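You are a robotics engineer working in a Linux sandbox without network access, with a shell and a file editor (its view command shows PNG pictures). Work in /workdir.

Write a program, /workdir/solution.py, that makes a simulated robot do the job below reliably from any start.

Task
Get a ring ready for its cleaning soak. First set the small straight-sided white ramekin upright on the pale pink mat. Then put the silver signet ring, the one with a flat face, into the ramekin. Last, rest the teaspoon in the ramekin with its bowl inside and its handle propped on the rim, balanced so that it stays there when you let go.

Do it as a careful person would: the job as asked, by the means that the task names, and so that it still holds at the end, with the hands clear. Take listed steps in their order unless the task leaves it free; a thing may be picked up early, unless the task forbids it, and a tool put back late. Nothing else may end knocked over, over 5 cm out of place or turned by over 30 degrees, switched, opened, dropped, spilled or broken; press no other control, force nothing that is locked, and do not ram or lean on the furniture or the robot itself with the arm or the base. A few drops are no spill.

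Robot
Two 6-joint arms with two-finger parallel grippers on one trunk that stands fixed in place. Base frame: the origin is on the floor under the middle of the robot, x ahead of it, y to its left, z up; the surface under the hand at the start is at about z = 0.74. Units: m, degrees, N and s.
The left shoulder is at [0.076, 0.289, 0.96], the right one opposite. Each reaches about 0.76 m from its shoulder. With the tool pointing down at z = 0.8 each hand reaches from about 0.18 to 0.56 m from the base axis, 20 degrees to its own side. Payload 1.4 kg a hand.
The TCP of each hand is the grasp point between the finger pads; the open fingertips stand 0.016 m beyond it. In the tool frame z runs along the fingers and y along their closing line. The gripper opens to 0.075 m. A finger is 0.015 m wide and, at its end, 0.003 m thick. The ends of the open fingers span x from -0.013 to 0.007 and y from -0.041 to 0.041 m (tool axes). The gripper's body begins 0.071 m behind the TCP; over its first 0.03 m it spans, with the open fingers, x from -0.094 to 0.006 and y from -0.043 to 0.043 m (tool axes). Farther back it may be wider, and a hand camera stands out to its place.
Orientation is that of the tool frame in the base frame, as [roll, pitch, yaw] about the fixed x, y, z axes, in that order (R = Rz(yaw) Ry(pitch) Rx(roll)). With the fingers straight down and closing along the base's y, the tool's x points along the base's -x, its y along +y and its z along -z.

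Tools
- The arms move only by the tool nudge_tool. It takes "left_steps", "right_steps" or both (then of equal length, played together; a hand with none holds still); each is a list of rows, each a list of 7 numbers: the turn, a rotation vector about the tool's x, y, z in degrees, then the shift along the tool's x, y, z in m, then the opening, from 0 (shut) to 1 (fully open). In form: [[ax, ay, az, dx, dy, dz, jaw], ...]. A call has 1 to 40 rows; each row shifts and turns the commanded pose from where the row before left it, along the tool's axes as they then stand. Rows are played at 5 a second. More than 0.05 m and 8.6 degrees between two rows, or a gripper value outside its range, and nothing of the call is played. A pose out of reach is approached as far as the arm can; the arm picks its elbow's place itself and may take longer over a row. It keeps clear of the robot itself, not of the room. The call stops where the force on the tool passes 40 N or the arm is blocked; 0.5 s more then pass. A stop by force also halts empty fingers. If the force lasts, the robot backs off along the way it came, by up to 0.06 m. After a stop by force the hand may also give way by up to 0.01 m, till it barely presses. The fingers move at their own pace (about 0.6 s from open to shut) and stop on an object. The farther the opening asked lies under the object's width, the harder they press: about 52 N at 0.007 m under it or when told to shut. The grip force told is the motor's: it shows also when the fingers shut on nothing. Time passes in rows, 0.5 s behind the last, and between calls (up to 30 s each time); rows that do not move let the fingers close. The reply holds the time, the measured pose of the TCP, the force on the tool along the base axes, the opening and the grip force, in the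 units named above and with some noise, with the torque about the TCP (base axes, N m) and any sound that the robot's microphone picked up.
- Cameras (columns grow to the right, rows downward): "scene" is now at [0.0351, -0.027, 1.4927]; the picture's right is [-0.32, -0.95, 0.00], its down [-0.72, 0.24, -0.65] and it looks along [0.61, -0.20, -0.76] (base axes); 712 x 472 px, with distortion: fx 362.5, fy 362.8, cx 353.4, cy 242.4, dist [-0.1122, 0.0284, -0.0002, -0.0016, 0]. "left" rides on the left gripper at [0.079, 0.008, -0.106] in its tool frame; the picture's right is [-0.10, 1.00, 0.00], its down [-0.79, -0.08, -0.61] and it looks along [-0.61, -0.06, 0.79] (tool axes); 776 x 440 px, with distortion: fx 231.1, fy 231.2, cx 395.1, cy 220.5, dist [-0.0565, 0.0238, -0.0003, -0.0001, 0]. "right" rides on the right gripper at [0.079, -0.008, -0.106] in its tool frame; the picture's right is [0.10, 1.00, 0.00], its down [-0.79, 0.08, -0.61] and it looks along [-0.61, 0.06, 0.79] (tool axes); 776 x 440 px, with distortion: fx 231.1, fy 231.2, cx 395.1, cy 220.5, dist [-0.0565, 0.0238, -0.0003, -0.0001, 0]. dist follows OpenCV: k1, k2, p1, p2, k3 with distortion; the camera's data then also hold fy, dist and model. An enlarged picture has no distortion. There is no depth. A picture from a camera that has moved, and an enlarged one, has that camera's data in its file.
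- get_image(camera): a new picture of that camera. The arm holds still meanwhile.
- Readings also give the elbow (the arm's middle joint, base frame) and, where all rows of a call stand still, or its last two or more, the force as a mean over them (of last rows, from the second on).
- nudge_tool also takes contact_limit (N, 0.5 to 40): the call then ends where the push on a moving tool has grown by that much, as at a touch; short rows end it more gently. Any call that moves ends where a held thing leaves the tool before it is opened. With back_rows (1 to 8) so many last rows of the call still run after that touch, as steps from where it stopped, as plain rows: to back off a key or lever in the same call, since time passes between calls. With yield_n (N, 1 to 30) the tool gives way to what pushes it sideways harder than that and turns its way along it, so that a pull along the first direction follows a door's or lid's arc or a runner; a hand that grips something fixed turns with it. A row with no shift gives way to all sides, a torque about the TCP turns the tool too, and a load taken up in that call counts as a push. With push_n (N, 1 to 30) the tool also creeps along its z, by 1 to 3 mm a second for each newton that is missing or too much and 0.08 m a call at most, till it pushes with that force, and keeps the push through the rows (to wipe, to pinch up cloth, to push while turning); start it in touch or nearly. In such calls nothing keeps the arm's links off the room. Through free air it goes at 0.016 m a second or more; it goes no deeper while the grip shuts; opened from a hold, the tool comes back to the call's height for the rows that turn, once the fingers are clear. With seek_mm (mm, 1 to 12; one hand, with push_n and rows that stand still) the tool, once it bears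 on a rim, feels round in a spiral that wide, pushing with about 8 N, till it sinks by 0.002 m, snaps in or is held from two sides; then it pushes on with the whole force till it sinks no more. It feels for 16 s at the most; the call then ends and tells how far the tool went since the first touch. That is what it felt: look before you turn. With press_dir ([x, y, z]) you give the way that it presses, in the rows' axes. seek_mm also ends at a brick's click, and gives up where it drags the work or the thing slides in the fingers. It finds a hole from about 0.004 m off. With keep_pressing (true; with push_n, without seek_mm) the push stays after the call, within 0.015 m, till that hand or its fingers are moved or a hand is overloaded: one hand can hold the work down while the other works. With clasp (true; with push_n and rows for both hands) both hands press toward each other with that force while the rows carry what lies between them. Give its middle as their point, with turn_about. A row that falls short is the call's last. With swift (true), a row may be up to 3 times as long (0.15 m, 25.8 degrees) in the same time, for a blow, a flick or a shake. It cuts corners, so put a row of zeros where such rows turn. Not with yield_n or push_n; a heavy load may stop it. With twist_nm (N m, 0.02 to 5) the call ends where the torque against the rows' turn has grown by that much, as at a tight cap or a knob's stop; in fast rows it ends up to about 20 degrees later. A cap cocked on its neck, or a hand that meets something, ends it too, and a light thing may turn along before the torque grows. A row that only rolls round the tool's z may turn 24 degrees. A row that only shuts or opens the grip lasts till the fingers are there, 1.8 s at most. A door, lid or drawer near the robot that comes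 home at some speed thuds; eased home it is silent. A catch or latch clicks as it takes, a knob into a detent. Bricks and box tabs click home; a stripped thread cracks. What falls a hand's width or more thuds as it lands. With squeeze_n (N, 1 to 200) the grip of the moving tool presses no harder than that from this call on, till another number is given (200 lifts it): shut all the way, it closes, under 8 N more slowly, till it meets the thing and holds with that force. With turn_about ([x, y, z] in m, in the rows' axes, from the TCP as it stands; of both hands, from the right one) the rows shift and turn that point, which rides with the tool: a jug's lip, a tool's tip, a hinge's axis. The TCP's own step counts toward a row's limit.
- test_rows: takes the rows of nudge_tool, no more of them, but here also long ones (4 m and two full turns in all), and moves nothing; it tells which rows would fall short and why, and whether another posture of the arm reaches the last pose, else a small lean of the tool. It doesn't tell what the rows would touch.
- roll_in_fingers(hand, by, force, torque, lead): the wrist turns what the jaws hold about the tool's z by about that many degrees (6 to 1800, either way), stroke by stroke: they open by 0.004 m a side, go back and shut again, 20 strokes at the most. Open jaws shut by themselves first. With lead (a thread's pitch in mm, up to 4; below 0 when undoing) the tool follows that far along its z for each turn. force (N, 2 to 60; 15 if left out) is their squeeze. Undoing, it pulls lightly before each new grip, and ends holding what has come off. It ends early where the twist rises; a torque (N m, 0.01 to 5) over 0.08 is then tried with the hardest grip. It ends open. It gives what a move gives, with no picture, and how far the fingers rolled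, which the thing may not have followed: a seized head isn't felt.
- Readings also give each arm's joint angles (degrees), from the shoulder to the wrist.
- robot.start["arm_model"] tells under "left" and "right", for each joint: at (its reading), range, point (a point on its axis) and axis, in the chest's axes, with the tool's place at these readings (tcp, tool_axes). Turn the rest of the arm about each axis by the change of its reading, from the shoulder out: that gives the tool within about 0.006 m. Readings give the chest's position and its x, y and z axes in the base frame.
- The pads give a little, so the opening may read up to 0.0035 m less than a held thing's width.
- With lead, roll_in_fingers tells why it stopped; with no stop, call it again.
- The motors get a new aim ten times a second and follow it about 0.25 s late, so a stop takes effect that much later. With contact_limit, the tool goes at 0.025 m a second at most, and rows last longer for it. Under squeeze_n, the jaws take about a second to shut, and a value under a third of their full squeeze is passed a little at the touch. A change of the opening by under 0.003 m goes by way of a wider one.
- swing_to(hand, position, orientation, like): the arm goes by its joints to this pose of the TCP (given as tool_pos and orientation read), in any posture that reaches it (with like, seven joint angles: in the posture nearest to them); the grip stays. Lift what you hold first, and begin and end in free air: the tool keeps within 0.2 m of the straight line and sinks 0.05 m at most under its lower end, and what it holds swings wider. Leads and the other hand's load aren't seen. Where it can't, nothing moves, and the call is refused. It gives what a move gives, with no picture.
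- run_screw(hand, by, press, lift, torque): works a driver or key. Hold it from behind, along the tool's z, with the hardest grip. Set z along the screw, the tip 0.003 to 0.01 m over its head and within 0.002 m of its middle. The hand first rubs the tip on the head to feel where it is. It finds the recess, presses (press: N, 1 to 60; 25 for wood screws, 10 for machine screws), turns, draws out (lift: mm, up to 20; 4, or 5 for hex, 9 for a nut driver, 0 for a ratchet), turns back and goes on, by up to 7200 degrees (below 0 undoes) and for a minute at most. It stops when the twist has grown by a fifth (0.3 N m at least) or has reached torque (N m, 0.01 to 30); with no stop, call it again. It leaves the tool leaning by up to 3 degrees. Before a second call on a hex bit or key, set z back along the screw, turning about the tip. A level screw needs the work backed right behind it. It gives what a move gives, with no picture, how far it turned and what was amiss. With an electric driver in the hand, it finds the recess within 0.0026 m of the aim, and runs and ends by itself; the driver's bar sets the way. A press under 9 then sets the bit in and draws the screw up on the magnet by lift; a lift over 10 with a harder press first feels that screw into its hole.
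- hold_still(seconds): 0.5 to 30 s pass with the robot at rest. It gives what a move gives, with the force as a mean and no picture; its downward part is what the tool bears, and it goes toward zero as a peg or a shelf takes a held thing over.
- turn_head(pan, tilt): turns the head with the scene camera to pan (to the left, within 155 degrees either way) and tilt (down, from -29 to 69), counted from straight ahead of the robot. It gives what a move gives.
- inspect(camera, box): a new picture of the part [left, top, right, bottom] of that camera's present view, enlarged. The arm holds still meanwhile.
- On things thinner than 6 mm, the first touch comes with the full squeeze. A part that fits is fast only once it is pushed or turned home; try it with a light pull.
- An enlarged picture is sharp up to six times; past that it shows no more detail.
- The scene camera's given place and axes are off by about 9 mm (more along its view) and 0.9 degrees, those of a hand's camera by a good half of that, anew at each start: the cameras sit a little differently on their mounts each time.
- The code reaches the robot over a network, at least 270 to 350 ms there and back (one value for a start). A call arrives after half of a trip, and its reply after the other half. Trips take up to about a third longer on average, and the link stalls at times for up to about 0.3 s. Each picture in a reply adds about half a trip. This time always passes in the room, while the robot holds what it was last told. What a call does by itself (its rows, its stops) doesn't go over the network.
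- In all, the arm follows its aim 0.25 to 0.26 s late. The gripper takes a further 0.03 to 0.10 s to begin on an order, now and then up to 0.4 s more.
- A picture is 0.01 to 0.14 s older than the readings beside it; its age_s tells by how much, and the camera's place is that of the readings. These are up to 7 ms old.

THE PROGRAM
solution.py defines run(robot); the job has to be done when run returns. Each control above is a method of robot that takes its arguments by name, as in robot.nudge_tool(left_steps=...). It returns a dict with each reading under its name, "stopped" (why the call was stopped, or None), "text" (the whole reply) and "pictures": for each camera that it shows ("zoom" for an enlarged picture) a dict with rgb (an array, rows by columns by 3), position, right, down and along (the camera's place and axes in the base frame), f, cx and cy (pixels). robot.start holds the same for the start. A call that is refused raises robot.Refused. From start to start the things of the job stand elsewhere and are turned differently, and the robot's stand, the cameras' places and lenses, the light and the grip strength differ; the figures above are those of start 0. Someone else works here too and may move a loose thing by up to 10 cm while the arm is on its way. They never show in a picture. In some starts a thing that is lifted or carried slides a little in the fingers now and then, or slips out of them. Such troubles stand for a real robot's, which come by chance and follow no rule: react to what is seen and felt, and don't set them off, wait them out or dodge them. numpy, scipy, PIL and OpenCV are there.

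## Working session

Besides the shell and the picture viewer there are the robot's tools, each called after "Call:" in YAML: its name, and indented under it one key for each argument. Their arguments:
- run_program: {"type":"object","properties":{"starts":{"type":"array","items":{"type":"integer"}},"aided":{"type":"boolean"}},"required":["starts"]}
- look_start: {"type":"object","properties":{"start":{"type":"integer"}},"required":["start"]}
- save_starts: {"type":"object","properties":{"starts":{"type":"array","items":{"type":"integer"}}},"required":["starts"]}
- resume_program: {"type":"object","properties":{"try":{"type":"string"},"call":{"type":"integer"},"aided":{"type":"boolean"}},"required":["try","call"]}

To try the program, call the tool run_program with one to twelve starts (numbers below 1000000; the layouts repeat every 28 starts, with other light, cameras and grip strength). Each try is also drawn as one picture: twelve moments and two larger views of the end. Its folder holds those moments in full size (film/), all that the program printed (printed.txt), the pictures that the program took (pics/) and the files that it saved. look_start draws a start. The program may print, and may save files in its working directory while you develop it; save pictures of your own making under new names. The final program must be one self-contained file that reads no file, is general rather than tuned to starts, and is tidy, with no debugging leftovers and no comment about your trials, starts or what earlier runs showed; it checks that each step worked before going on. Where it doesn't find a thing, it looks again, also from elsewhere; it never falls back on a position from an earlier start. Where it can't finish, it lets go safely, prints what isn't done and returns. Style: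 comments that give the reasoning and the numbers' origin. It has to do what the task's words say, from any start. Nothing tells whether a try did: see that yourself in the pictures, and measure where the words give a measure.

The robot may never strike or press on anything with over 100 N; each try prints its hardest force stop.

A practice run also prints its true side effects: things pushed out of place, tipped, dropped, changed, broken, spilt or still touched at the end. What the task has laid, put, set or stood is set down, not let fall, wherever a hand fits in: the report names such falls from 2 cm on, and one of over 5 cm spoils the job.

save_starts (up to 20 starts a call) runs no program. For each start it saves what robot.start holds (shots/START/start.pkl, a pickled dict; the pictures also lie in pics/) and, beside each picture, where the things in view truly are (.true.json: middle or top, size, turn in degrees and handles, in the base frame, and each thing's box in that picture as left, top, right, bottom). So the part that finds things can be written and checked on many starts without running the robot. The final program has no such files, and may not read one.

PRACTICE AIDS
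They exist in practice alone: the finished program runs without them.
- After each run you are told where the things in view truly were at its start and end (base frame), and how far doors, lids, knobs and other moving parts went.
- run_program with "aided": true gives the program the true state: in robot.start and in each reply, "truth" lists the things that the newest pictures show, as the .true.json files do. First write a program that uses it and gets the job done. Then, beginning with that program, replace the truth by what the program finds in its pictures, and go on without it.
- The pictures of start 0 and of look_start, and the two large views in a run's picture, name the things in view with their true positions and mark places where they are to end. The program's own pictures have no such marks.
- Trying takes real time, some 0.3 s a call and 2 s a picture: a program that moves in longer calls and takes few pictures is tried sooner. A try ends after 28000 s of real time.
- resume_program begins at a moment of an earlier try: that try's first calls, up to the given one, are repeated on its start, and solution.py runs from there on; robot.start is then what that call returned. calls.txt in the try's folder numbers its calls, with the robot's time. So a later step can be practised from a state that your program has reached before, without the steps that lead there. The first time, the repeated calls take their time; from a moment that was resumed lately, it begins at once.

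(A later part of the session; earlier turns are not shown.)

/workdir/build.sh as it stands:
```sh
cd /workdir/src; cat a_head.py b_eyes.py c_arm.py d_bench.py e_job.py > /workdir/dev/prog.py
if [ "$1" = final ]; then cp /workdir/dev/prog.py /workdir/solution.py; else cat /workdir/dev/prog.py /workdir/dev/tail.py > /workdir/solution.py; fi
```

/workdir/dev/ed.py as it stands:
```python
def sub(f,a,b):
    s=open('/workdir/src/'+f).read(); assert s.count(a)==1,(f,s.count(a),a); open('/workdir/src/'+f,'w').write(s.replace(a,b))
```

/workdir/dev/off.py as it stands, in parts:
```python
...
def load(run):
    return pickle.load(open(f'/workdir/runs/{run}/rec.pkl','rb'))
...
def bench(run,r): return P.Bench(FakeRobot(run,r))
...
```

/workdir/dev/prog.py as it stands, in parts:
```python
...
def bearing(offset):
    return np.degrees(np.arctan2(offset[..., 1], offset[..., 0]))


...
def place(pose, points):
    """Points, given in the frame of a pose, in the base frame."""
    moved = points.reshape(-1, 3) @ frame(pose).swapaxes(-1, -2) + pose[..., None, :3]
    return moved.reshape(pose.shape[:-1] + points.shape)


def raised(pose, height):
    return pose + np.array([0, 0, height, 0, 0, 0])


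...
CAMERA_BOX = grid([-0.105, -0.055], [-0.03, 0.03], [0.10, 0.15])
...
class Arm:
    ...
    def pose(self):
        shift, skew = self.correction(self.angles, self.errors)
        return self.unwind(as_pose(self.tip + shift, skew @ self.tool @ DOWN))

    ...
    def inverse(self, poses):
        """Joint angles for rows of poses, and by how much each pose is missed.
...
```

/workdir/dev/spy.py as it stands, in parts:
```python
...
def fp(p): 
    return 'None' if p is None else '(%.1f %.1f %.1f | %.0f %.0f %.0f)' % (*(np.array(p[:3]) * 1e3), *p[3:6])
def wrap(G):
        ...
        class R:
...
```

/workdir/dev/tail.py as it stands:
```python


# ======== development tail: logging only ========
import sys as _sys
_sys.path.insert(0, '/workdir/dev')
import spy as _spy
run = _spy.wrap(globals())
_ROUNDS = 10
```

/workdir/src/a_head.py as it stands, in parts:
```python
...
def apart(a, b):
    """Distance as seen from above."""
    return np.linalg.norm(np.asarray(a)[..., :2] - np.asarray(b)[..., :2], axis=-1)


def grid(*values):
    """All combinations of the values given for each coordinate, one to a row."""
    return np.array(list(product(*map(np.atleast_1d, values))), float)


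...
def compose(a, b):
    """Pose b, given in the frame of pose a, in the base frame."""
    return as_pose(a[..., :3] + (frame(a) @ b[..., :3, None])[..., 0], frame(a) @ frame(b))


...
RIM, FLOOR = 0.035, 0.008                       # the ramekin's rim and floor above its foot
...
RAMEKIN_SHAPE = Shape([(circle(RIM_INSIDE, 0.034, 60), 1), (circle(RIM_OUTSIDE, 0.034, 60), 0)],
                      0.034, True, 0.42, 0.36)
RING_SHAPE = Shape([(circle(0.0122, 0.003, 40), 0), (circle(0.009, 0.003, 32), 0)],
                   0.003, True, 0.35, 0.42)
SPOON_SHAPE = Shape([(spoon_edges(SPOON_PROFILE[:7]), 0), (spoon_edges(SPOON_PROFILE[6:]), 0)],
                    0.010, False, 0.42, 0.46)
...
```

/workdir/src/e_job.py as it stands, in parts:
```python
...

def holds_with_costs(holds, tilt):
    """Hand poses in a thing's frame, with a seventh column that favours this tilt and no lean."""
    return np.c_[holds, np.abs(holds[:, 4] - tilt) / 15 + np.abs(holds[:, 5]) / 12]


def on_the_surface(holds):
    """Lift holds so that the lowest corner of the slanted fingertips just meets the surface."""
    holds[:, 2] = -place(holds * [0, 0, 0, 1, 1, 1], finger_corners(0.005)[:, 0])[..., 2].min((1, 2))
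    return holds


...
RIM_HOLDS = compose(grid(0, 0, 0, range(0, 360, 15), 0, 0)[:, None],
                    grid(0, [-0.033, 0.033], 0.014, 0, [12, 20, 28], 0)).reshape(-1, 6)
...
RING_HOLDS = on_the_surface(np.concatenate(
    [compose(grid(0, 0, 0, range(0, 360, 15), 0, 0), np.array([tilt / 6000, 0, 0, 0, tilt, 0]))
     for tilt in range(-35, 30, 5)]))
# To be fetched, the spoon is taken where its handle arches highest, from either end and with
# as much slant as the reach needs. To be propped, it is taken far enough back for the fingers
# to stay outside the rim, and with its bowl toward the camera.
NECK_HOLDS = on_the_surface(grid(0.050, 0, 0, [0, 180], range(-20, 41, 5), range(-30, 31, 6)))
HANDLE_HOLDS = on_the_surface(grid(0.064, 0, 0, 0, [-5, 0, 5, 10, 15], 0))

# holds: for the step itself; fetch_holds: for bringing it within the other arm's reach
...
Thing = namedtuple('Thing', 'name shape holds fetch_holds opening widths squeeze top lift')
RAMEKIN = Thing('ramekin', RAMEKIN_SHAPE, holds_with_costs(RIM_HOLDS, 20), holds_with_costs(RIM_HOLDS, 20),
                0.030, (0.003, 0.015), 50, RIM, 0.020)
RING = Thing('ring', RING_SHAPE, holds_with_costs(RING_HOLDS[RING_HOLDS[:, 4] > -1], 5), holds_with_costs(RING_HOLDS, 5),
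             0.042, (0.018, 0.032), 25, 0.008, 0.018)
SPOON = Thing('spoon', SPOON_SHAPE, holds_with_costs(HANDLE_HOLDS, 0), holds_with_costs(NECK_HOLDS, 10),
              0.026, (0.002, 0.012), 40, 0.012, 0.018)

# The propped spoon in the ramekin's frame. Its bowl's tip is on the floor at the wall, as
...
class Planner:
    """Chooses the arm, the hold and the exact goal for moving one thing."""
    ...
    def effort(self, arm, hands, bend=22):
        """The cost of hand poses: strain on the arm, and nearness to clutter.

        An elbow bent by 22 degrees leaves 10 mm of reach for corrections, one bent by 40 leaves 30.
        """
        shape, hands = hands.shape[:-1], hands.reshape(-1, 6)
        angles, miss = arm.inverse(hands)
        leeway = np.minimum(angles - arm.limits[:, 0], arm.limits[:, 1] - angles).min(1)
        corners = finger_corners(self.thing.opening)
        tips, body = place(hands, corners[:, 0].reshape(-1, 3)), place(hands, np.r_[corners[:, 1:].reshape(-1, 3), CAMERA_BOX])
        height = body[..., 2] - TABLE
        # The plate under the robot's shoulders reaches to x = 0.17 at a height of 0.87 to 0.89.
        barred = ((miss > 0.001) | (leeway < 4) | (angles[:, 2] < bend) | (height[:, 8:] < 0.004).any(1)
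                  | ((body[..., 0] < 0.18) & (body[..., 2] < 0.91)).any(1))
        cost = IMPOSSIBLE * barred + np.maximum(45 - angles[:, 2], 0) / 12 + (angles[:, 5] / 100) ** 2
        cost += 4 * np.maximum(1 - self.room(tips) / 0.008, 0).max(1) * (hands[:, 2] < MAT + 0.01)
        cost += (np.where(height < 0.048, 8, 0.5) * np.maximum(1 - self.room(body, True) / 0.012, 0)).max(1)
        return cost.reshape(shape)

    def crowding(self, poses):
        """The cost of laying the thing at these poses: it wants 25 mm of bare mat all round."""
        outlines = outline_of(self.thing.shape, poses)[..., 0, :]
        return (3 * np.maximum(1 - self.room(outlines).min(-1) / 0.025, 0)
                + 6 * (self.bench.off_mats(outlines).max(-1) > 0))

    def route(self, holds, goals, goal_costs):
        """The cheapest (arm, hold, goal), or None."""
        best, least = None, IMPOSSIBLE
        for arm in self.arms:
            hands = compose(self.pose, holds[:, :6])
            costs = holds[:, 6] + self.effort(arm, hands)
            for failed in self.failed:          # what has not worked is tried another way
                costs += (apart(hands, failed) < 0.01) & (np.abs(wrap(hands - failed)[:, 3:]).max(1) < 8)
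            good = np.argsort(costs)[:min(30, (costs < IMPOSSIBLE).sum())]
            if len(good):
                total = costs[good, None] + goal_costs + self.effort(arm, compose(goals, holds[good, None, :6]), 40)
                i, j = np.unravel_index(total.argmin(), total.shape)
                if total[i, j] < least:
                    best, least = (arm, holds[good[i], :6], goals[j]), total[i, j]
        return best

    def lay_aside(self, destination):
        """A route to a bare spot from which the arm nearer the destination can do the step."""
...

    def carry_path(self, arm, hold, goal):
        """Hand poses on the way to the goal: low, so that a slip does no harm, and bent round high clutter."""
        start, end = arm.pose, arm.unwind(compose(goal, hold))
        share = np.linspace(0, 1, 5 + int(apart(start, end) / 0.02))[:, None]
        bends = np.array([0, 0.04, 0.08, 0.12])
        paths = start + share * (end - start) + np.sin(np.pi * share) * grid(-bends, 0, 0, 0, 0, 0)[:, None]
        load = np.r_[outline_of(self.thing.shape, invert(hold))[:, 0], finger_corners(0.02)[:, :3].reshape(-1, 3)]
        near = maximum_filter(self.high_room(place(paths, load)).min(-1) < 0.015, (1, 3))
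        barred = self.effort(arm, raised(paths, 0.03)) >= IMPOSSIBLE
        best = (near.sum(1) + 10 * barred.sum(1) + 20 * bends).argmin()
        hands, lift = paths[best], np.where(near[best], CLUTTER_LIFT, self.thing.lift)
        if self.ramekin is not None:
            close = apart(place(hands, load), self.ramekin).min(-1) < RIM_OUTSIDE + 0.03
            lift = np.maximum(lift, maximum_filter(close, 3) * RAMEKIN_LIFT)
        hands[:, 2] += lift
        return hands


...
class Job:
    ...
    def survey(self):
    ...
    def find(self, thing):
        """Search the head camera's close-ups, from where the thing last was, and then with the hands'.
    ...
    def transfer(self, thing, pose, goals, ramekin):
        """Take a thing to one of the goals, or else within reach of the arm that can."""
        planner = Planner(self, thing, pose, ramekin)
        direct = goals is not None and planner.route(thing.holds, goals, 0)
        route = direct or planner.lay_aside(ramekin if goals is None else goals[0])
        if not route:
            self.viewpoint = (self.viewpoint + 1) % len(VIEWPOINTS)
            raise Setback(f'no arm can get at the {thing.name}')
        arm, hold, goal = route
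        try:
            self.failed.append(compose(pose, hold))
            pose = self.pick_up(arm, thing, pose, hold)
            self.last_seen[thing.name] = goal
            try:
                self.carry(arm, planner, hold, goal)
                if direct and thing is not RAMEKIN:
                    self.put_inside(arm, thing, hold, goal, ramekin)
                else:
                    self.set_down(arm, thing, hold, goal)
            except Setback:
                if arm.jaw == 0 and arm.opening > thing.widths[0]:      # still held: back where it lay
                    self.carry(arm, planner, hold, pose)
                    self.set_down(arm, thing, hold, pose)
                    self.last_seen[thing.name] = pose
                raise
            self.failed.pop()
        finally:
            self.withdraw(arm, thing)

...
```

View /workdir/v/a.jpg

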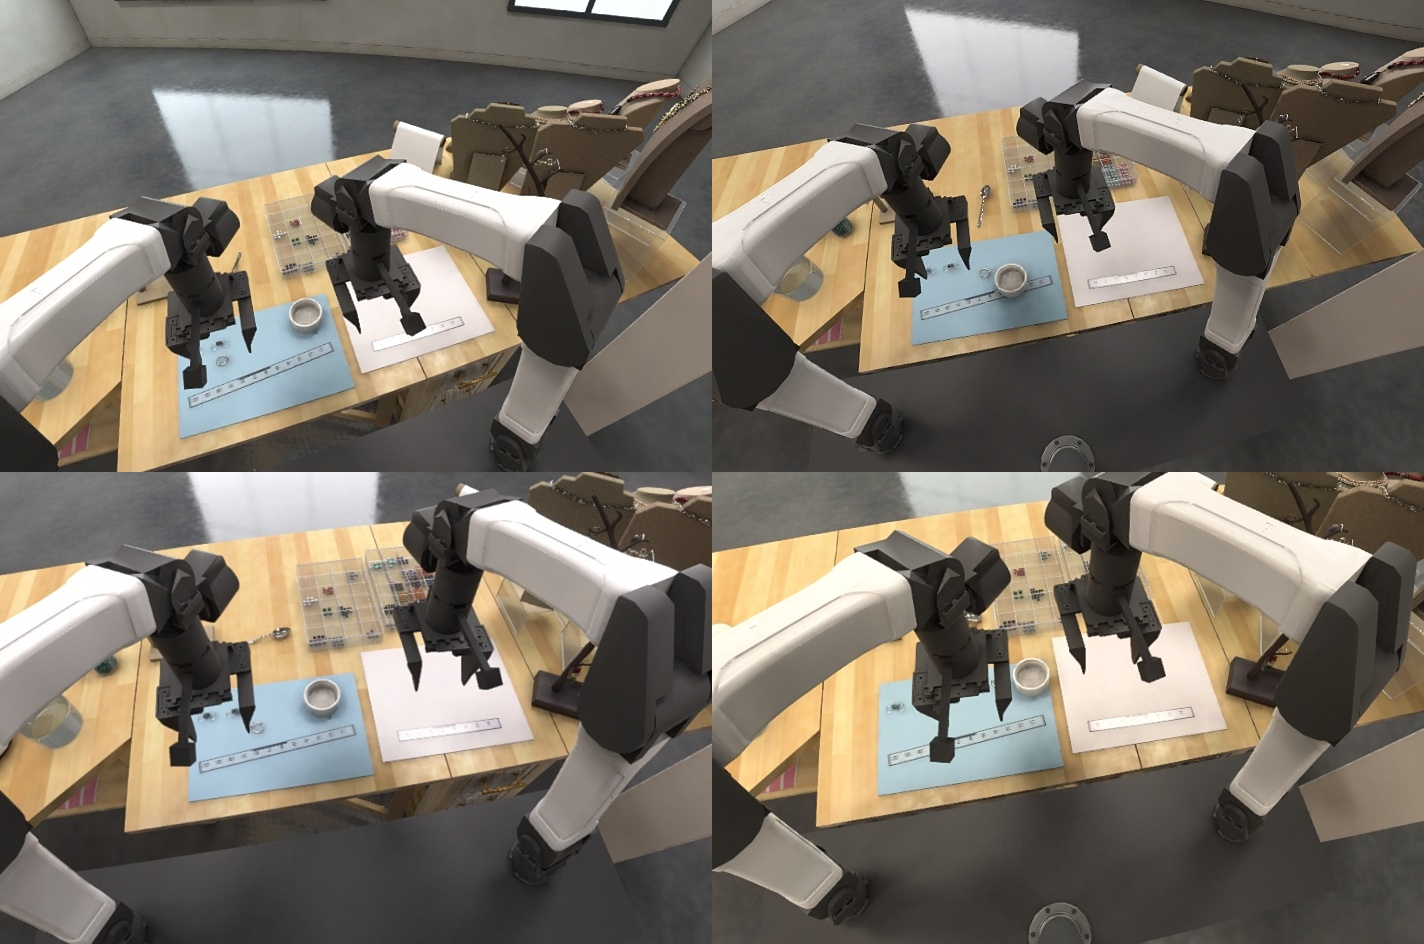

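```bash
cd /workdir; for r in runs/01[1-8]*; do [ -f $r/out.txt ] && { echo "== $r"; grep -h -E "TRANSFER|not where|not in the fingers|SETBACK" $r/out.txt | cut -c1-100 | head -12; }; done 2>/dev/null | grep -v "^== runs/017"
```

```text
== runs/011_start15
    9 c5 TRANSFER ramekin (437.9 -5.8 744.0 | 0 0 0)
   35 c21 TRANSFER ring (400.9 134.6 744.0 | 0 0 0)
   45 c23   SETBACK in confirm the ring is not where it was
   52 c29 TRANSFER ring (394.0 82.4 744.0 | 0 0 0)
   73 c37   SETBACK in confirm the ramekin is not where it was
   90 c49 TRANSFER ring (397.2 80.9 744.0 | 0 0 0)
  111 c57   SETBACK in confirm the ramekin is not where it was
  127 c69 TRANSFER ring (398.1 78.3 744.0 | 0 0 0)
  149 c77   SETBACK in confirm the ramekin is not where it was
  154 c78   SETBACK in move the right arm stopped: stopped in row 17 (right hand): the held thing le
  160 c84 TRANSFER ring (390.1 -34.9 744.0 | 0 0 0)
  177 c90   SETBACK in pick_up the ring is not in the fingers
== runs/012_start15
    9 c5 TRANSFER ramekin (437.0 -6.4 744.0 | 0 0 0)
   37 c23 TRANSFER ring (400.1 133.8 744.0 | 0 0 0)
   70 c42 TRANSFER spoon (535.6 150.0 740.0 | 319 0 0)
  110 c61 TRANSFER spoon (395.2 79.3 744.0 | 299 0 0)
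  133 c70   SETBACK in move the right arm stopped: stopped in row 10 (right hand): the held thing le
  140 c76 TRANSFER spoon (386.8 36.5 744.0 | 308 0 0)
== runs/014_start0
    8 c5 TRANSFER ramekin (474.9 -46.2 744.0 | 0 0 0)
   35 c23 TRANSFER ring (431.9 156.1 744.0 | 0 0 0)
   67 c42 TRANSFER spoon (629.3 122.6 740.0 | 338 0 0)
  105 c61 TRANSFER spoon (441.1 20.1 744.0 | 300 0 0)
== runs/014_start26
    9 c5 TRANSFER ramekin (345.3 54.6 744.0 | 0 0 0)
   36 c23 TRANSFER ring (450.5 116.0 744.0 | 0 0 0)
   48 c28   SETBACK in confirm the ring is not where it was
   56 c34 TRANSFER ring (367.6 148.6 744.0 | 0 0 0)
   74 c42   SETBACK in grip the right arm stopped: stopped in row 1 (right hand): the held thing lef
   82 c49 TRANSFER ring (381.4 142.2 744.0 | 0 0 0)
  113 c68 TRANSFER spoon (703.5 177.9 740.0 | 211 0 0)
  154 c87 TRANSFER spoon (391.6 -12.7 744.0 | 100 0 0)
== runs/014_start6
   10 c5 TRANSFER ramekin (216.7 221.1 744.0 | 0 0 0)
   17 c7   SETBACK in confirm the ramekin is not where it was
   25 c11 TRANSFER ramekin (216.8 221.1 744.0 | 0 0 0)
   32 c13   SETBACK in confirm the ramekin is not where it was
== runs/014_start9
   10 c5 TRANSFER ramekin (431.5 -21.8 744.0 | 0 0 0)
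   38 c23 TRANSFER ring (385.3 96.3 744.0 | 0 0 0)
   70 c42 TRANSFER spoon (550.4 108.0 740.0 | 340 0 0)
  110 c60 TRANSFER spoon (380.1 -133.0 744.0 | 340 0 0)
== runs/016_start21
    8 c5 TRANSFER ramekin (402.0 41.9 744.0 | 0 0 0)
   42 c28 TRANSFER ring (482.8 38.9 744.0 | 0 0 0)
   80 c52 TRANSFER spoon (621.7 179.9 740.0 | 274 0 0)
  130 c78 TRANSFER spoon (343.0 -11.9 744.0 | 102 0 0)
== runs/016_start24
    8 c5 TRANSFER ramekin (417.7 58.6 744.0 | 0 0 0)
   42 c28 TRANSFER ring (376.0 166.8 744.0 | 0 0 0)
   81 c52 TRANSFER spoon (530.7 255.3 740.0 | 342 0 0)
  114 c66   SETBACK in move the left arm stopped (out of reach)
  115 c67   SETBACK in move the left arm stopped (out of reach)
== runs/016_start3
    8 c5 TRANSFER ramekin (366.1 50.0 744.0 | 0 0 0)
   37 c23   SETBACK in grip the right arm stopped (stopped in row 1 (right hand): the force on the t
   44 c30 TRANSFER ring (406.9 112.3 744.0 | 0 0 0)
   85 c59 TRANSFER spoon (658.6 88.0 740.0 | 164 0 0)
  102 c65   SETBACK in confirm the spoon is not where it was
  111 c72 TRANSFER spoon (740.2 114.3 740.0 | 163 0 0)
  159 c98 TRANSFER spoon (419.4 -19.0 744.0 | 100 0 0)
== runs/016_start5
    7 c5 TRANSFER ramekin (463.5 -34.2 744.0 | 0 0 0)
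   42 c30 TRANSFER ring (424.1 106.2 744.0 | 0 0 0)
   78 c54 TRANSFER spoon (671.5 35.6 740.0 | 100 0 0)
  103 c64   SETBACK in pick_up the spoon is not in the fingers
  166 c98   SETBACK in next_step the spoon is not to be seen
  173 c116 TRANSFER spoon (132.9 -481.3 740.0 | 278 0 0)
  173 c116   SETBACK in transfer no arm can get at the spoon
  196 c123 TRANSFER spoon (265.5 -359.3 740.0 | 18 0 0)
  204 c126   SETBACK in confirm the spoon is not where it was
  210 c133 TRANSFER spoon (370.4 -323.5 744.0 | 202 0 0)
  219 c136   SETBACK in confirm the spoon is not where it was
  224 c143 TRANSFER spoon (372.0 -317.3 744.0 | 204 0 0)
== runs/016_start6
    9 c5 TRANSFER ramekin (216.4 220.8 744.0 | 0 0 0)
   21 c11   SETBACK in confirm the ramekin is not where it was
   29 c16 TRANSFER ramekin (216.6 221.1 744.0 | 0 0 0)
   42 c22   SETBACK in confirm the ramekin is not where it was
   52 c27 TRANSFER ramekin (216.9 221.3 744.0 | 0 0 0)
   89 c50 TRANSFER ring (221.5 355.3 744.0 | 0 0 0)
  130 c77 TRANSFER ring (248.4 260.3 744.0 | 0 0 0)
  170 c101 TRANSFER spoon (252.4 -81.1 740.0 | 320 0 0)
  184 c104   SETBACK in confirm the spoon is not where it was
  194 c121 TRANSFER spoon (304.4 552.3 740.0 | 43 0 0)
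  215 c124   SETBACK in confirm the spoon is not where it was
  221 c131 TRANSFER spoon (304.8 551.8 740.0 | 43 0 0)
== runs/016_start9
    8 c5 TRANSFER ramekin (431.7 -21.5 744.0 | 0 0 0)
   43 c29 TRANSFER ring (385.4 96.8 744.0 | 0 0 0)
   79 c53 TRANSFER spoon (550.7 108.5 740.0 | 340 0 0)
  133 c81 TRANSFER spoon (362.0 -135.0 744.0 | 0 0 0)
== runs/018_start24
    8 c5 TRANSFER ramekin (417.4 60.3 744.0 | 0 0 0)
   42 c28 TRANSFER ring (376.5 168.5 744.0 | 0 0 0)
   82 c52 TRANSFER spoon (530.1 256.9 740.0 | 343 0 0)
  125 c76 TRANSFER spoon (380.0 -69.4 744.0 | 0 0 0)
== runs/018_start3
    8 c5 TRANSFER ramekin (366.9 50.4 744.0 | 0 0 0)
   43 c29 TRANSFER ring (408.2 114.0 744.0 | 0 0 0)
   81 c54 TRANSFER spoon (660.1 88.8 740.0 | 164 0 0)
   96 c57   SETBACK in confirm the spoon is not where it was
  104 c64 TRANSFER spoon (756.5 69.3 740.0 | 166 0 0)
  120 c69   SETBACK in move the left arm stopped (out of reach)
  130 c77 TRANSFER spoon (755.8 69.8 740.0 | 166 0 0)
  147 c82   SETBACK in move the left arm stopped (out of reach)
  157 c90 TRANSFER spoon (755.8 69.8 740.0 | 166 0 0)
  173 c95   SETBACK in move the left arm stopped (out of reach)
  174 c96   SETBACK in move the left arm stopped (out of reach)
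  182 c103 TRANSFER spoon (755.9 70.2 740.0 | 166 0 0)
== runs/018_start5
    7 c5 TRANSFER ramekin (462.4 -32.8 744.0 | 0 0 0)
   40 c29 TRANSFER ring (422.3 106.2 744.0 | 0 0 0)
   54 c35   SETBACK in confirm the ring is not where it was
   62 c42 TRANSFER ring (449.7 60.1 744.0 | 0 0 0)
  100 c67 TRANSFER spoon (669.4 36.5 740.0 | 100 0 0)
  149 c91 TRANSFER spoon (431.8 -24.3 744.0 | 96 0 0)
== runs/018_start6
    9 c5 TRANSFER ramekin (216.0 221.5 744.0 | 0 0 0)
   44 c28 TRANSFER ring (221.0 356.5 744.0 | 0 0 0)
   81 c51 TRANSFER ring (244.1 251.2 744.0 | 0 0 0)
  120 c75 TRANSFER spoon (303.9 552.3 740.0 | 43 0 0)
```

```bash
cd /workdir; sed -n 106,160p runs/018_start3/out.txt | cut -c1-170
```

```text
   81 c54 TRANSFER spoon (660.1 88.8 740.0 | 164 0 0)
   81 c54   ROUTE spoon None
   81 c54   ROUTE spoon ('left', 'hold', '(50.0 0.0 2.5 | 180 25 0)', 'goal', '(427.0 -12.5 744.0 | 100 0 0)')
   93 c55   move left (443.5 160.4 918.5 | -16 12 0) err (-2.8 -1.0 -1.5 | -0 -0 0) F [-5.8, 3.1, -1.9] w 0.0747
   96 c56       TRUE spoon (0.635, 0.097, 0.747) -15.0 1
   96 c56   move left (613.7 101.4 800.5 | -16 25 0) err (1.9 -0.8 -1.5 | -0 -0 0) F [-9.5, 3.4, 0.1] w 0.0747
   96 c57       TRUE spoon (0.685, 0.086, 0.747) -14.0 0
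   96 c57   pic 18 left 
   96 c57   locate left 58 shift [22.7 -1.6  1.8] skew [-0.9 -0.8  0.9]
   96 c57   fit spoon2 0.11 (670.3 81.3 740.0 | 156 0 0)
   96 c57   SETBACK in confirm the spoon is not where it was
   98 c58   move left (614.1 100.2 819.0 | -16 24 0) err (-0.3 -0.8 -0.0 | -0 -0 0) F [-10.3, 3.6, -1.9] w 0.0747
  100 c59   move left (448.6 160.3 921.9 | -16 12 0) err (0.7 0.2 1.9 | 0 0 0) F [6.7, -3.0, 2.1] w 0.0747
  104 c60   move left (121.9 405.7 955.8 | 60 0 -0) err (-0.6 -2.4 0.8 | -0 0 -0) F [2.4, -1.6, -0.1] w 0.0204
  104 c61   pic 19 scene 
  104 c61 BENCH 336 (382.4 114.7 744.0 | 89 0 0) (411.9 -250.4 744.0 | 88 0 0)
  104 c62   pic 20 scene zoom
  104 c62   anywhere ramekin 0.61 (411.5 -232.0 744.0 | 0 0 0) 0.18 (605.8 -242.4 744.0 | 0 0 0)
  104 c62   fit ramekin 0.65 (411.5 -232.0 744.0 | 0 0 0)
  104 c63   pic 21 scene zoom
  104 c63   fit spoon2 0.10 (408.5 -249.0 756.0 | -146 19 0)
  104 c63   fit spoon2 0.14 (417.8 -216.6 788.0 | 114 -22 0)
  104 c63   fit ring 0.59 (404.5 -232.7 752.0 | 0 0 0)
  104 c64   pic 22 scene zoom
  104 c64   anywhere spoon2 0.63 (750.0 69.3 744.0 | 166 0 0) 0.41 (638.9 -167.4 744.0 | 355 0 0)
  104 c64   fit spoon2 0.67 (756.5 69.3 740.0 | 166 0 0)
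  104 c64 TRANSFER spoon (756.5 69.3 740.0 | 166 0 0)
  104 c64   ROUTE spoon None
  104 c64   ROUTE spoon ('left', 'hold', '(50.0 0.0 4.8 | 180 40 -12)', 'goal', '(426.5 -12.0 744.0 | 100 0 0)')
  114 c65   move left (512.2 148.2 919.3 | -14 19 -6) err (-1.4 1.3 -0.7 | 0 -1 -0) F [-9.2, 3.3, -3.1] w 0.0749
  117 c66   move left (704.9 84.7 795.9 | -14 39 -12) err (-3.1 3.3 -6.1 | 0 -1 0) F [0.9, -0.8, 0.5] w 0.0749
  117 c67   pic 23 left 
  117 c67   locate left 0 shift [22.4 -0.3  3.3] skew [-0.9 -0.8  0.7]
  117 c67   fit spoon2 0.60 (765.5 67.3 740.0 | 166 0 0)
  119 c68   grip 0.026 -> 0.0258 (700.0 85.5 781.0 | -14 38 -12)
  120 c69   TEXT left hand out of reach, approached as far as the arm can: row 1 (row 1: the arm is stretched; short by 0.018 m and 1.0 degrees)
  120 c69   SETBACK in move the left arm stopped (out of reach)
  122 c70   move left (699.8 84.7 833.6 | -14 39 -12) err (-0.3 -0.8 14.6 | -0 2 -0) F [-5.3, 1.5, 0.5] w 0.0258
  124 c71   move left (508.5 150.9 923.8 | -14 21 -7) err (0.7 1.6 3.8 | -0 1 -0) F [0.7, 0.9, -0.4] w 0.0258
  129 c72   move left (120.5 406.4 953.8 | 60 0 -1) err (-2.0 -1.7 -1.2 | -0 0 -1) F [2.1, 4.3, 3.2] w 0.0199
  130 c74   pic 24 scene 
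  130 c74 BENCH 336 (382.5 114.6 744.0 | 89 0 0) (412.0 -250.5 744.0 | 88 0 0)
  130 c75   pic 25 scene zoom
  130 c75   anywhere ramekin 0.61 (412.0 -232.2 744.0 | 0 0 0) 0.16 (606.2 -242.6 744.0 | 0 0 0)
  130 c75   fit ramekin 0.65 (412.0 -232.2 744.0 | 0 0 0)
  130 c76   pic 26 scene zoom
  130 c76   fit spoon2 0.09 (418.0 -244.6 756.0 | -174 19 0)
  130 c76   fit spoon2 0.15 (425.7 -232.0 788.0 | 104 -22 0)
  130 c76   fit ring 0.63 (404.2 -232.5 752.0 | 0 0 0)
  130 c77   pic 27 scene zoom
  130 c77   anywhere spoon2 0.64 (751.3 69.6 744.0 | 166 0 0) 0.26 (682.5 -186.3 744.0 | 159 0 0)
  130 c77   fit spoon2 0.66 (755.8 69.8 740.0 | 166 0 0)
  130 c77 TRANSFER spoon (755.8 69.8 740.0 | 166 0 0)
  130 c77   ROUTE spoon None
  130 c77   ROUTE spoon ('left', 'hold', '(50.0 0.0 4.4 | 180 40 -6)', 'goal', '(427.0 -12.2 744.0 | 100 0 0)')
```

```bash
cd /workdir/dev; rm -rf ../src_018; cp -r ../src ../src_018; python3 - <<'E'
from ed import sub
sub('e_job.py', '''def holds_with_costs(holds, tilt):
    """Hand poses in a thing's frame, with a seventh column that favours this tilt and no lean."""
    return np.c_[holds, np.abs(holds[:, 4] - tilt) / 15 + np.abs(holds[:, 5]) / 12]
''', '''def rated(holds, tilt, cost=0):
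    """Hand poses in a thing's frame, with a seventh column of costs that favour this tilt and no lean."""
    return np.c_[holds, cost + np.abs(holds[:, 4] - tilt) / 15 + np.abs(holds[:, 5]) / 12]
''')
sub('e_job.py', '''# To be fetched, the spoon is taken where its handle arches highest, from either end and with
# as much slant as the reach needs. To be propped, it is taken far enough back for the fingers
# to stay outside the rim, and with its bowl toward the camera.
NECK_HOLDS = on_the_surface(grid(0.050, 0, 0, [0, 180], range(-20, 41, 5), range(-30, 31, 6)))
HANDLE_HOLDS = on_the_surface(grid(0.064, 0, 0, 0, [-5, 0, 5, 10, 15], 0))
''', '''# To be propped, the spoon is taken far enough back for the fingers to stay outside the rim,
# and with its bowl toward the camera.
PROP_HOLDS = on_the_surface(grid(0.064, 0, 0, 0, [-5, 0, 5, 10, 15], 0))
# To be fetched, it is taken from either end and with as much slant as the reach needs, best
# where its handle arches highest. Further back the handle is too low for much lean.
NECK_HOLDS = on_the_surface(grid(0.050, 0, 0, [0, 180], range(-20, 41, 5), range(-36, 37, 6)))
TAIL_HOLDS = on_the_surface(grid([0.066, 0.082, 0.098], 0, 0, [0, 180], range(-20, 41, 5), range(-12, 13, 6)))
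''')
sub('e_job.py', '''RAMEKIN = Thing('ramekin', RAMEKIN_SHAPE, holds_with_costs(RIM_HOLDS, 20), holds_with_costs(RIM_HOLDS, 20),
                0.030, (0.003, 0.015), 50, RIM, 0.020)
RING = Thing('ring', RING_SHAPE, holds_with_costs(RING_HOLDS[RING_HOLDS[:, 4] > -1], 5), holds_with_costs(RING_HOLDS, 5),
             0.042, (0.018, 0.032), 25, 0.008, 0.018)
SPOON = Thing('spoon', SPOON_SHAPE, holds_with_costs(HANDLE_HOLDS, 0), holds_with_costs(NECK_HOLDS, 10),
              0.026, (0.002, 0.012), 40, 0.012, 0.018)
''', '''RAMEKIN = Thing('ramekin', RAMEKIN_SHAPE, rated(RIM_HOLDS, 20), rated(RIM_HOLDS, 20),
                0.030, (0.003, 0.015), 50, RIM, 0.020)
RING = Thing('ring', RING_SHAPE, rated(RING_HOLDS[RING_HOLDS[:, 4] > -1], 5), rated(RING_HOLDS, 5),
             0.042, (0.018, 0.032), 25, 0.008, 0.018)
SPOON = Thing('spoon', SPOON_SHAPE, rated(PROP_HOLDS, 0),
              np.r_[rated(NECK_HOLDS, 10), rated(TAIL_HOLDS, 10, 40 * (TAIL_HOLDS[:, 0] - 0.05))],
              0.026, (0.002, 0.012), 40, 0.012, 0.018)
''')
sub('e_job.py', '''                costs += (apart(hands, failed) < 0.01) & (np.abs(wrap(hands - failed)[:, 3:]).max(1) < 8)
''', '''                alike = np.abs(wrap(hands - failed)[:, 3:]).max(1) < 8
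                costs += (apart(hands, failed) < 0.01) * np.where(alike, 1, 0.4)
''')
E
cd ..; bash build.sh; cat > /tmp/t.py <<'E'
import sys; sys.path.insert(0,'/workdir/dev')
from off import *
from spy import fp
import time
class Rb: start=pickle.load(open('/workdir/shots/3/start.pkl','rb'))
job=P.Job(Rb); run='018_start3'; R=load(run); job.bench=bench(run,R[19])
for a in job.arms: a.errors[6]=0.022
ram=np.array([.4115,-.232,.744,0,0,0])
for x in (0,0.02,0.04):
  for hd in (166,120,76,30,-14):
    c=np.array([.7565-.046*.97+x,.0693+.011,.74,hd,0,0]); pose=P.compose(c,np.array([-.046,0,0,0,0,0.]))
    pl=P.Planner(job,P.SPOON,pose,ram); 
    pl.any_room=pl.high_room=lambda p: np.ones(p.shape[:-1])
    t=time.time(); r=pl.lay_aside(ram); 
    print(x,hd,round(float(P.apart(c,job.arms[0].shoulder))-.022,3), r and (r[0].side,fp(r[1]),fp(r[2]), r[0].inverse(P.compose(pose,r[1])[None])[0].round()[0,2]), round(time.time()-t,1))
E
python3 /tmp/t.py
```

```text
0 166 0.666 ('left', '(66.0 0.0 3.9 | 180 40 0)', '(291.5 -32.0 744.0 | 100 0 0)', np.float64(45.0)) 0.6
0 120 0.666 ('left', '(50.0 0.0 5.2 | 180 40 18)', '(291.5 -32.0 744.0 | 100 0 0)', np.float64(43.0)) 0.5
0 76 0.666 ('left', '(50.0 0.0 3.8 | 180 10 36)', '(311.5 8.0 744.0 | 100 0 0)', np.float64(47.0)) 0.5
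0 30 0.666 ('left', '(50.0 0.0 5.1 | 0 30 -30)', '(371.5 8.0 744.0 | 0 0 0)', np.float64(44.0)) 0.4
0 -14 0.666 None 0.3
0.02 166 0.685 ('left', '(82.0 0.0 3.9 | 180 40 0)', '(291.5 -32.0 744.0 | 100 0 0)', np.float64(42.0)) 0.5
0.02 120 0.685 ('left', '(50.0 0.0 5.5 | 180 35 30)', '(291.5 -32.0 744.0 | 100 0 0)', np.float64(40.0)) 0.4
0.02 76 0.685 ('left', '(50.0 0.0 3.8 | 180 10 36)', '(311.5 8.0 744.0 | 100 0 0)', np.float64(27.0)) 0.4
0.02 30 0.685 ('left', '(50.0 0.0 5.5 | 0 35 -30)', '(371.5 8.0 744.0 | 0 0 0)', np.float64(36.0)) 0.3
0.02 -14 0.685 None 0.3
0.04 166 0.704 ('left', '(98.0 0.0 3.9 | 180 40 0)', '(291.5 -32.0 744.0 | 100 0 0)', np.float64(40.0)) 0.4
0.04 120 0.704 ('left', '(50.0 0.0 5.7 | 180 35 36)', '(291.5 -12.0 744.0 | 100 0 0)', np.float64(33.0)) 0.4
0.04 76 0.704 None 0.3
0.04 30 0.704 None 0.3
0.04 -14 0.704 None 0.3
```

```bash
cd /workdir/dev; python3 - <<'E'
from ed import sub
sub('e_job.py', '''     for tilt in range(-35, 30, 5)]))''', '''     for tilt in range(-35, 41, 5)]))''')
sub('e_job.py', '''range(-12, 13, 6)))
''', '''range(-12, 13, 6)))
# Shut fingers can slant further, and draw a spoon that is out of reach nearer by its bowl.
BOWL_HOLDS = raised(on_the_surface(grid(0, 0, 0, range(0, 360, 15), range(0, 41, 10), range(-50, 51, 10))), 0.002)
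''')
sub('e_job.py', '''RING = Thing('ring', RING_SHAPE, rated(RING_HOLDS[RING_HOLDS[:, 4] > -1], 5), rated(RING_HOLDS, 5),''',
'''RING = Thing('ring', RING_SHAPE, rated(RING_HOLDS[np.abs(RING_HOLDS[:, 4] - 12) < 15], 5), rated(RING_HOLDS, 5),''')
sub('e_job.py', '''              0.026, (0.002, 0.012), 40, 0.012, 0.018)
''', '''              0.026, (0.002, 0.012), 40, 0.012, 0.018)
FAR_SPOON = SPOON._replace(fetch_holds=rated(BOWL_HOLDS, 20), opening=0, widths=(-0.002, 0.003), lift=-0.003)
''')
sub('e_job.py', '''        tips, body = place(hands, corners[:, 0].reshape(-1, 3)), place(hands, np.r_[corners[:, 1:].reshape(-1, 3), CAMERA_BOX])
''', '''        tips = place(hands, corners[:, 0].reshape(-1, 3))
        body = place(hands, np.r_[corners[:, 2:].reshape(-1, 3), CAMERA_BOX])
''')
sub('e_job.py', '''(height[:, 8:] < 0.004)''', '''(height < 0.004)''')
sub('e_job.py', '''    def carry_path(self, arm, hold, goal):''', '''    def draw_nearer(self):
        """A route of 8 cm, roughly toward the nearer shoulder."""
        shoulder = min((arm.shoulder for arm in self.arms), key=lambda point: apart(point, self.pose))
        swerves = np.array([-40, -20, 0, 20, 40])
        ways = np.radians(bearing(shoulder - self.pose[:3]) + swerves)
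        goals = self.pose + 0.08 * np.c_[np.cos(ways), np.sin(ways), np.zeros((len(ways), 4))]
        return self.route(self.thing.fetch_holds, goals, self.crowding(goals) + np.abs(swerves) / 40)

    def carry_path(self, arm, hold, goal):''')
sub('e_job.py', '''        if not route:
            self.viewpoint''', '''        if not route and thing is SPOON:
            thing = planner.thing = FAR_SPOON
            route = planner.draw_nearer()
        if not route:
            self.viewpoint''')
E
cd ..; cat > dev/tail_drag.py <<'E'

# ======== experiment: drag, then tail holds ========
def run(robot):
    global SPOON
    job = Job(robot)
    lay = Planner.lay_aside
    full = SPOON
    for k in range(4):
        try:
            job.survey(); ram = job.find(RAMEKIN); sp = job.find(SPOON)
            if k == 3: break
            if k == 0:
                Planner.lay_aside = lambda *a: None
            else:
                Planner.lay_aside = lay
                SPOON = full._replace(fetch_holds=rated(TAIL_HOLDS[TAIL_HOLDS[:, 0] > (0.09 if k == 1 else 0.08)], 30))
            job.transfer(SPOON, sp, None, ram)
        except (Setback, robot.Refused) as e:
            print(k, e)
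E
bash build.sh; cat dev/prog.py dev/tail_drag.py dev/tail.py > solution.py
```

```text
(no output)
```

Call:
run_program:
  starts: [0,5,17,2]
  aided: true

```text
start 0: the program ran to its end; ended at 133 s after 84 calls; force stops 0; side effects: none; picture: runs/019_start0/film.png
truly, at the start (base frame, m): bead dish middle [0.469, -0.054, 0.761], turned 84.0 degrees; pink bead mat middle [0.438, -0.298, 0.742], turned 89.0 degrees; silver signet ring middle [0.428, 0.15, 0.748], turned -99.0 degrees; bead spoon middle [0.668, 0.096, 0.747], turned 158.0 degrees; long ruler middle [0.37, 0.068, 0.745], turned 95.0 degrees; blue bead mat middle [0.408, 0.068, 0.742], turned 89.0 degrees; short ruler middle [0.35, -0.285, 0.745], turned 88.0 degrees; spring bead stopper middle [0.467, 0.15, 0.749], turned 90.0 degrees; spring bead stopper middle [0.467, 0.21, 0.749], turned 90.0 degrees; silver loop earring middle [0.453, -0.456, 1.122], turned 90.0 degrees; silver disc earring middle [0.419, -0.509, 1.134], turned 90.0 degrees; wire script pendant middle [0.416, -0.531, 1.108], turned 90.0 degrees; purple bracelet middle [0.68, 0.295, 0.852], turned 90.0 degrees; beaded tassel earring middle [0.392, -0.561, 0.832], turned 90.0 degrees; branch earring stand middle [0.382, -0.536, 0.966], turned 90.0 degrees; bracelet arm middle [0.68, 0.27, 0.81], turned 90.0 degrees
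truly, at the end (base frame, m): bead dish middle [0.469, -0.054, 0.761], turned 84.0 degrees; pink bead mat middle [0.438, -0.298, 0.742], turned 89.0 degrees; silver signet ring middle [0.428, 0.15, 0.748], turned -99.0 degrees; bead spoon middle [0.669, 0.094, 0.747], turned 157.0 degrees; short ruler middle [0.35, -0.285, 0.745], turned 88.0 degrees; silver loop earring middle [0.453, -0.456, 1.122], turned 90.0 degrees; silver disc earring middle [0.419, -0.509, 1.134], turned 90.0 degrees; wire script pendant middle [0.416, -0.531, 1.108], turned 90.0 degrees; beaded tassel earring middle [0.392, -0.561, 0.832], turned 90.0 degrees; branch earring stand middle [0.382, -0.536, 0.966], turned 90.0 degrees; ultrasonic cleaner plug middle [0.282, 0.78, 0.835], turned 90.0 degrees; measuring jug middle [0.51, 0.54, 0.812], turned 30.0 degrees; long ruler middle [0.37, 0.068, 0.745], turned 95.0 degrees
truly, parts that move: rear top drawer slides from 0 (shut) to 305 (open) mm: 0 at the start, 0 to 0 on the way, 0 at the end

start 5: the program ran to its end; ended at 114 s after 63 calls; force stops 0; side effects: none; picture: runs/019_start5/film.png
truly, at the start (base frame, m): bead dish middle [0.46, -0.035, 0.761], turned -166.0 degrees; pink bead mat middle [0.438, -0.298, 0.742], turned 88.0 degrees; silver signet ring middle [0.423, 0.105, 0.748], turned 56.0 degrees; bead spoon middle [0.659, 0.081, 0.747], turned -81.0 degrees; short ruler middle [0.35, -0.286, 0.745], turned 88.0 degrees; long ruler middle [0.37, 0.068, 0.745], turned 95.0 degrees; blue bead mat middle [0.408, 0.068, 0.742], turned 89.0 degrees; spring bead stopper middle [0.467, 0.15, 0.749], turned 90.0 degrees; spring bead stopper middle [0.467, 0.21, 0.749], turned 90.0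 degrees; silver loop earring middle [0.453, -0.457, 1.122], turned 90.0 degrees; silver disc earring middle [0.419, -0.509, 1.134], turned 90.0 degrees; wire script pendant middle [0.416, -0.531, 1.108], turned 90.0 degrees; beaded tassel earring middle [0.391, -0.561, 0.832], turned 90.0 degrees; branch earring stand middle [0.382, -0.537, 0.966], turned 90.0 degrees; rear top drawer middle [0.426, -0.399, 0.609], slid to 0.0 (shut 0.0, open 0.305); purple bracelet middle [0.68, 0.295, 0.852], turned 90.0 degrees
truly, at the end (base frame, m): bead dish middle [0.46, -0.035, 0.761], turned -166.0 degrees; pink bead mat middle [0.438, -0.298, 0.742], turned 88.0 degrees; silver signet ring middle [0.423, 0.105, 0.748], turned 56.0 degrees; bead spoon middle [0.659, 0.081, 0.747], turned -81.0 degrees; short ruler middle [0.35, -0.286, 0.745], turned 88.0 degrees; silver loop earring middle [0.453, -0.457, 1.122], turned 90.0 degrees; silver disc earring middle [0.419, -0.509, 1.134], turned 90.0 degrees; wire script pendant middle [0.416, -0.531, 1.108], turned 90.0 degrees; beaded tassel earring middle [0.391, -0.561, 0.832], turned 90.0 degrees; branch earring stand middle [0.382, -0.537, 0.966], turned 90.0 degrees; ultrasonic cleaner plug middle [0.282, 0.78, 0.835], turned 90.0 degrees; measuring jug middle [0.51, 0.54, 0.812], turned 30.0 degrees; long ruler middle [0.37, 0.068, 0.745], turned 95.0 degrees
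truly, parts that move: rear top drawer slides from 0 (shut) to 305 (open) mm: 0 at the start, 0 to 0 on the way, 0 at the end; silver link turns from 0 (shut) to 75 (open) degrees: 0 at the start, 0 to 0 on the way, 0 at the end; silver link turns from 0 (shut) to 75 (open) degrees: -0.1 at the start, -0.1 to -0.1 on the way, -0.1 at the end
1 the spoon is not in the fingers
2 the left arm stopped (out of reach)

start 17: the program ran to its end; ended at 136 s after 70 calls; force stops 0; side effects: none; picture: runs/019_start17/film.png
truly, at the start (base frame, m): bead dish middle [0.412, -0.034, 0.761], turned -164.0 degrees; pink bead mat middle [0.388, -0.298, 0.742], turned 88.0 degrees; silver signet ring middle [0.374, 0.078, 0.748], turned 101.0 degrees; bead spoon middle [0.662, 0.095, 0.747], turned -171.0 degrees; long ruler middle [0.32, 0.068, 0.745], turned 95.0 degrees; blue bead mat middle [0.358, 0.068, 0.742], turned 89.0 degrees; spring bead stopper middle [0.417, 0.15, 0.749], turned 90.0 degrees; short ruler middle [0.3, -0.286, 0.745], turned 88.0 degrees; silver loop earring middle [0.403, -0.457, 1.122], turned 90.0 degrees; spring bead stopper middle [0.417, 0.21, 0.749], turned 90.0 degrees; silver disc earring middle [0.369, -0.509, 1.134], turned 90.0 degrees; wire script pendant middle [0.366, -0.531, 1.108], turned 90.0 degrees; beaded tassel earring middle [0.341, -0.561, 0.832], turned 90.0 degrees
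truly, at the end (base frame, m): bead dish middle [0.412, -0.034, 0.761], turned -164.0 degrees; pink bead mat middle [0.388, -0.298, 0.742], turned 88.0 degrees; silver signet ring middle [0.374, 0.078, 0.748], turned 101.0 degrees; bead spoon middle [0.667, 0.096, 0.747], turned -171.0 degrees; short ruler middle [0.3, -0.286, 0.745], turned 88.0 degrees; silver loop earring middle [0.403, -0.457, 1.122], turned 90.0 degrees; beaded tassel earring middle [0.341, -0.561, 0.832], turned 90.0 degrees; branch earring stand middle [0.332, -0.537, 0.966], turned 90.0 degrees; measuring jug middle [0.46, 0.54, 0.812], turned 30.0 degrees; ultrasonic cleaner plug middle [0.232, 0.78, 0.835], turned 90.0 degrees; long ruler middle [0.32, 0.068, 0.745], turned 95.0 degrees; spring bead stopper middle [0.417, 0.21, 0.749], turned 90.0 degrees; blue bead mat middle [0.358, 0.068, 0.742], turned 89.0 degrees; rear top drawer middle [0.376, -0.399, 0.609], slid to 0.0 (shut 0.0, open 0.305)
truly, parts that move: rear top drawer slides from 0 (shut) to 305 (open) mm: 0 at the start, 0 to 0 on the way, 0 at the end
2 the left arm stopped (out of reach)

start 2: the program ran to its end; ended at 149 s after 83 calls; force stops 0; side effects: none; picture: runs/019_start2/film.png
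truly, at the start (base frame, m): bead dish middle [0.427, -0.029, 0.761], turned 173.0 degrees; pink bead mat middle [0.388, -0.248, 0.742], turned 89.0 degrees; silver signet ring middle [0.438, 0.044, 0.748], turned -180.0 degrees; bead spoon middle [0.645, 0.119, 0.747], turned -123.0 degrees; long ruler middle [0.32, 0.118, 0.745], turned 95.0 degrees; blue bead mat middle [0.358, 0.118, 0.742], turned 89.0 degrees; short ruler middle [0.3, -0.235, 0.745], turned 88.0 degrees; spring bead stopper middle [0.417, 0.2, 0.749], turned 90.0 degrees; spring bead stopper middle [0.417, 0.26, 0.749], turned 90.0 degrees; silver disc earring middle [0.369, -0.459, 1.134], turned 90.0 degrees; wire script pendant middle [0.366, -0.481, 1.108], turned 90.0 degrees; beaded tassel earring middle [0.342, -0.511, 0.832], turned 90.0 degrees; branch earring stand middle [0.332, -0.486, 0.966], turned 90.0 degrees; far bead box lid middle [0.679, -0.06, 0.778], turned to -0.0 degrees (shut 0.0, open 115.0); rear top drawer middle [0.377, -0.349, 0.609], slid to 0.0 (shut 0.0, open 0.305); silver link middle [0.602, -0.456, 1.078], turned to -0.1 degrees (shut 0.0, open 75.0)
truly, at the end (base frame, m): bead dish middle [0.427, -0.029, 0.761], turned 173.0 degrees; pink bead mat middle [0.388, -0.248, 0.742], turned 89.0 degrees; silver signet ring middle [0.438, 0.044, 0.748], turned -180.0 degrees; bead spoon middle [0.641, 0.121, 0.747], turned -124.0 degrees; short ruler middle [0.3, -0.235, 0.745], turned 88.0 degrees; silver loop earring middle [0.403, -0.406, 1.122], turned 90.0 degrees; silver disc earring middle [0.369, -0.459, 1.134], turned 90.0 degrees; wire script pendant middle [0.366, -0.481, 1.108], turned 90.0 degrees; beaded tassel earring middle [0.342, -0.511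, 0.832], turned 90.0 degrees; branch earring stand middle [0.332, -0.486, 0.966], turned 90.0 degrees; spring bead stopper middle [0.417, 0.26, 0.749], turned 90.0 degrees; measuring jug middle [0.46, 0.59, 0.812], turned 30.0 degrees; long ruler middle [0.32, 0.118, 0.745], turned 95.0 degrees; spring bead stopper middle [0.417, 0.2, 0.749], turned 90.0 degrees; rear top drawer middle [0.377, -0.349, 0.609], slid to 0.0 (shut 0.0, open 0.305); blue bead mat middle [0.358, 0.118, 0.742], turned 89.0 degrees
truly, parts that move: far bead box lid turns from 0 (shut) to 115 (open) degrees: -0 at the start, -0 to -0 on the way, -0 at the end; rear top drawer slides from 0 (shut) to 305 (open) mm: 0 at the start, 0 to 0 on the way, 0 at the end; silver link turns from 0 (shut) to 75 (open) degrees: -0.1 at the start, -0.1 to -0.1 on the way, -0.1 at the end; red link turns from 0 (shut) to 75 (open) degrees: 0 at the start, 0 to 0 on the way, 0 at the end; red link turns from 0 (shut) to 75 (open) degrees: 0 at the start, 0 to 0 on the way, 0 at the end
```

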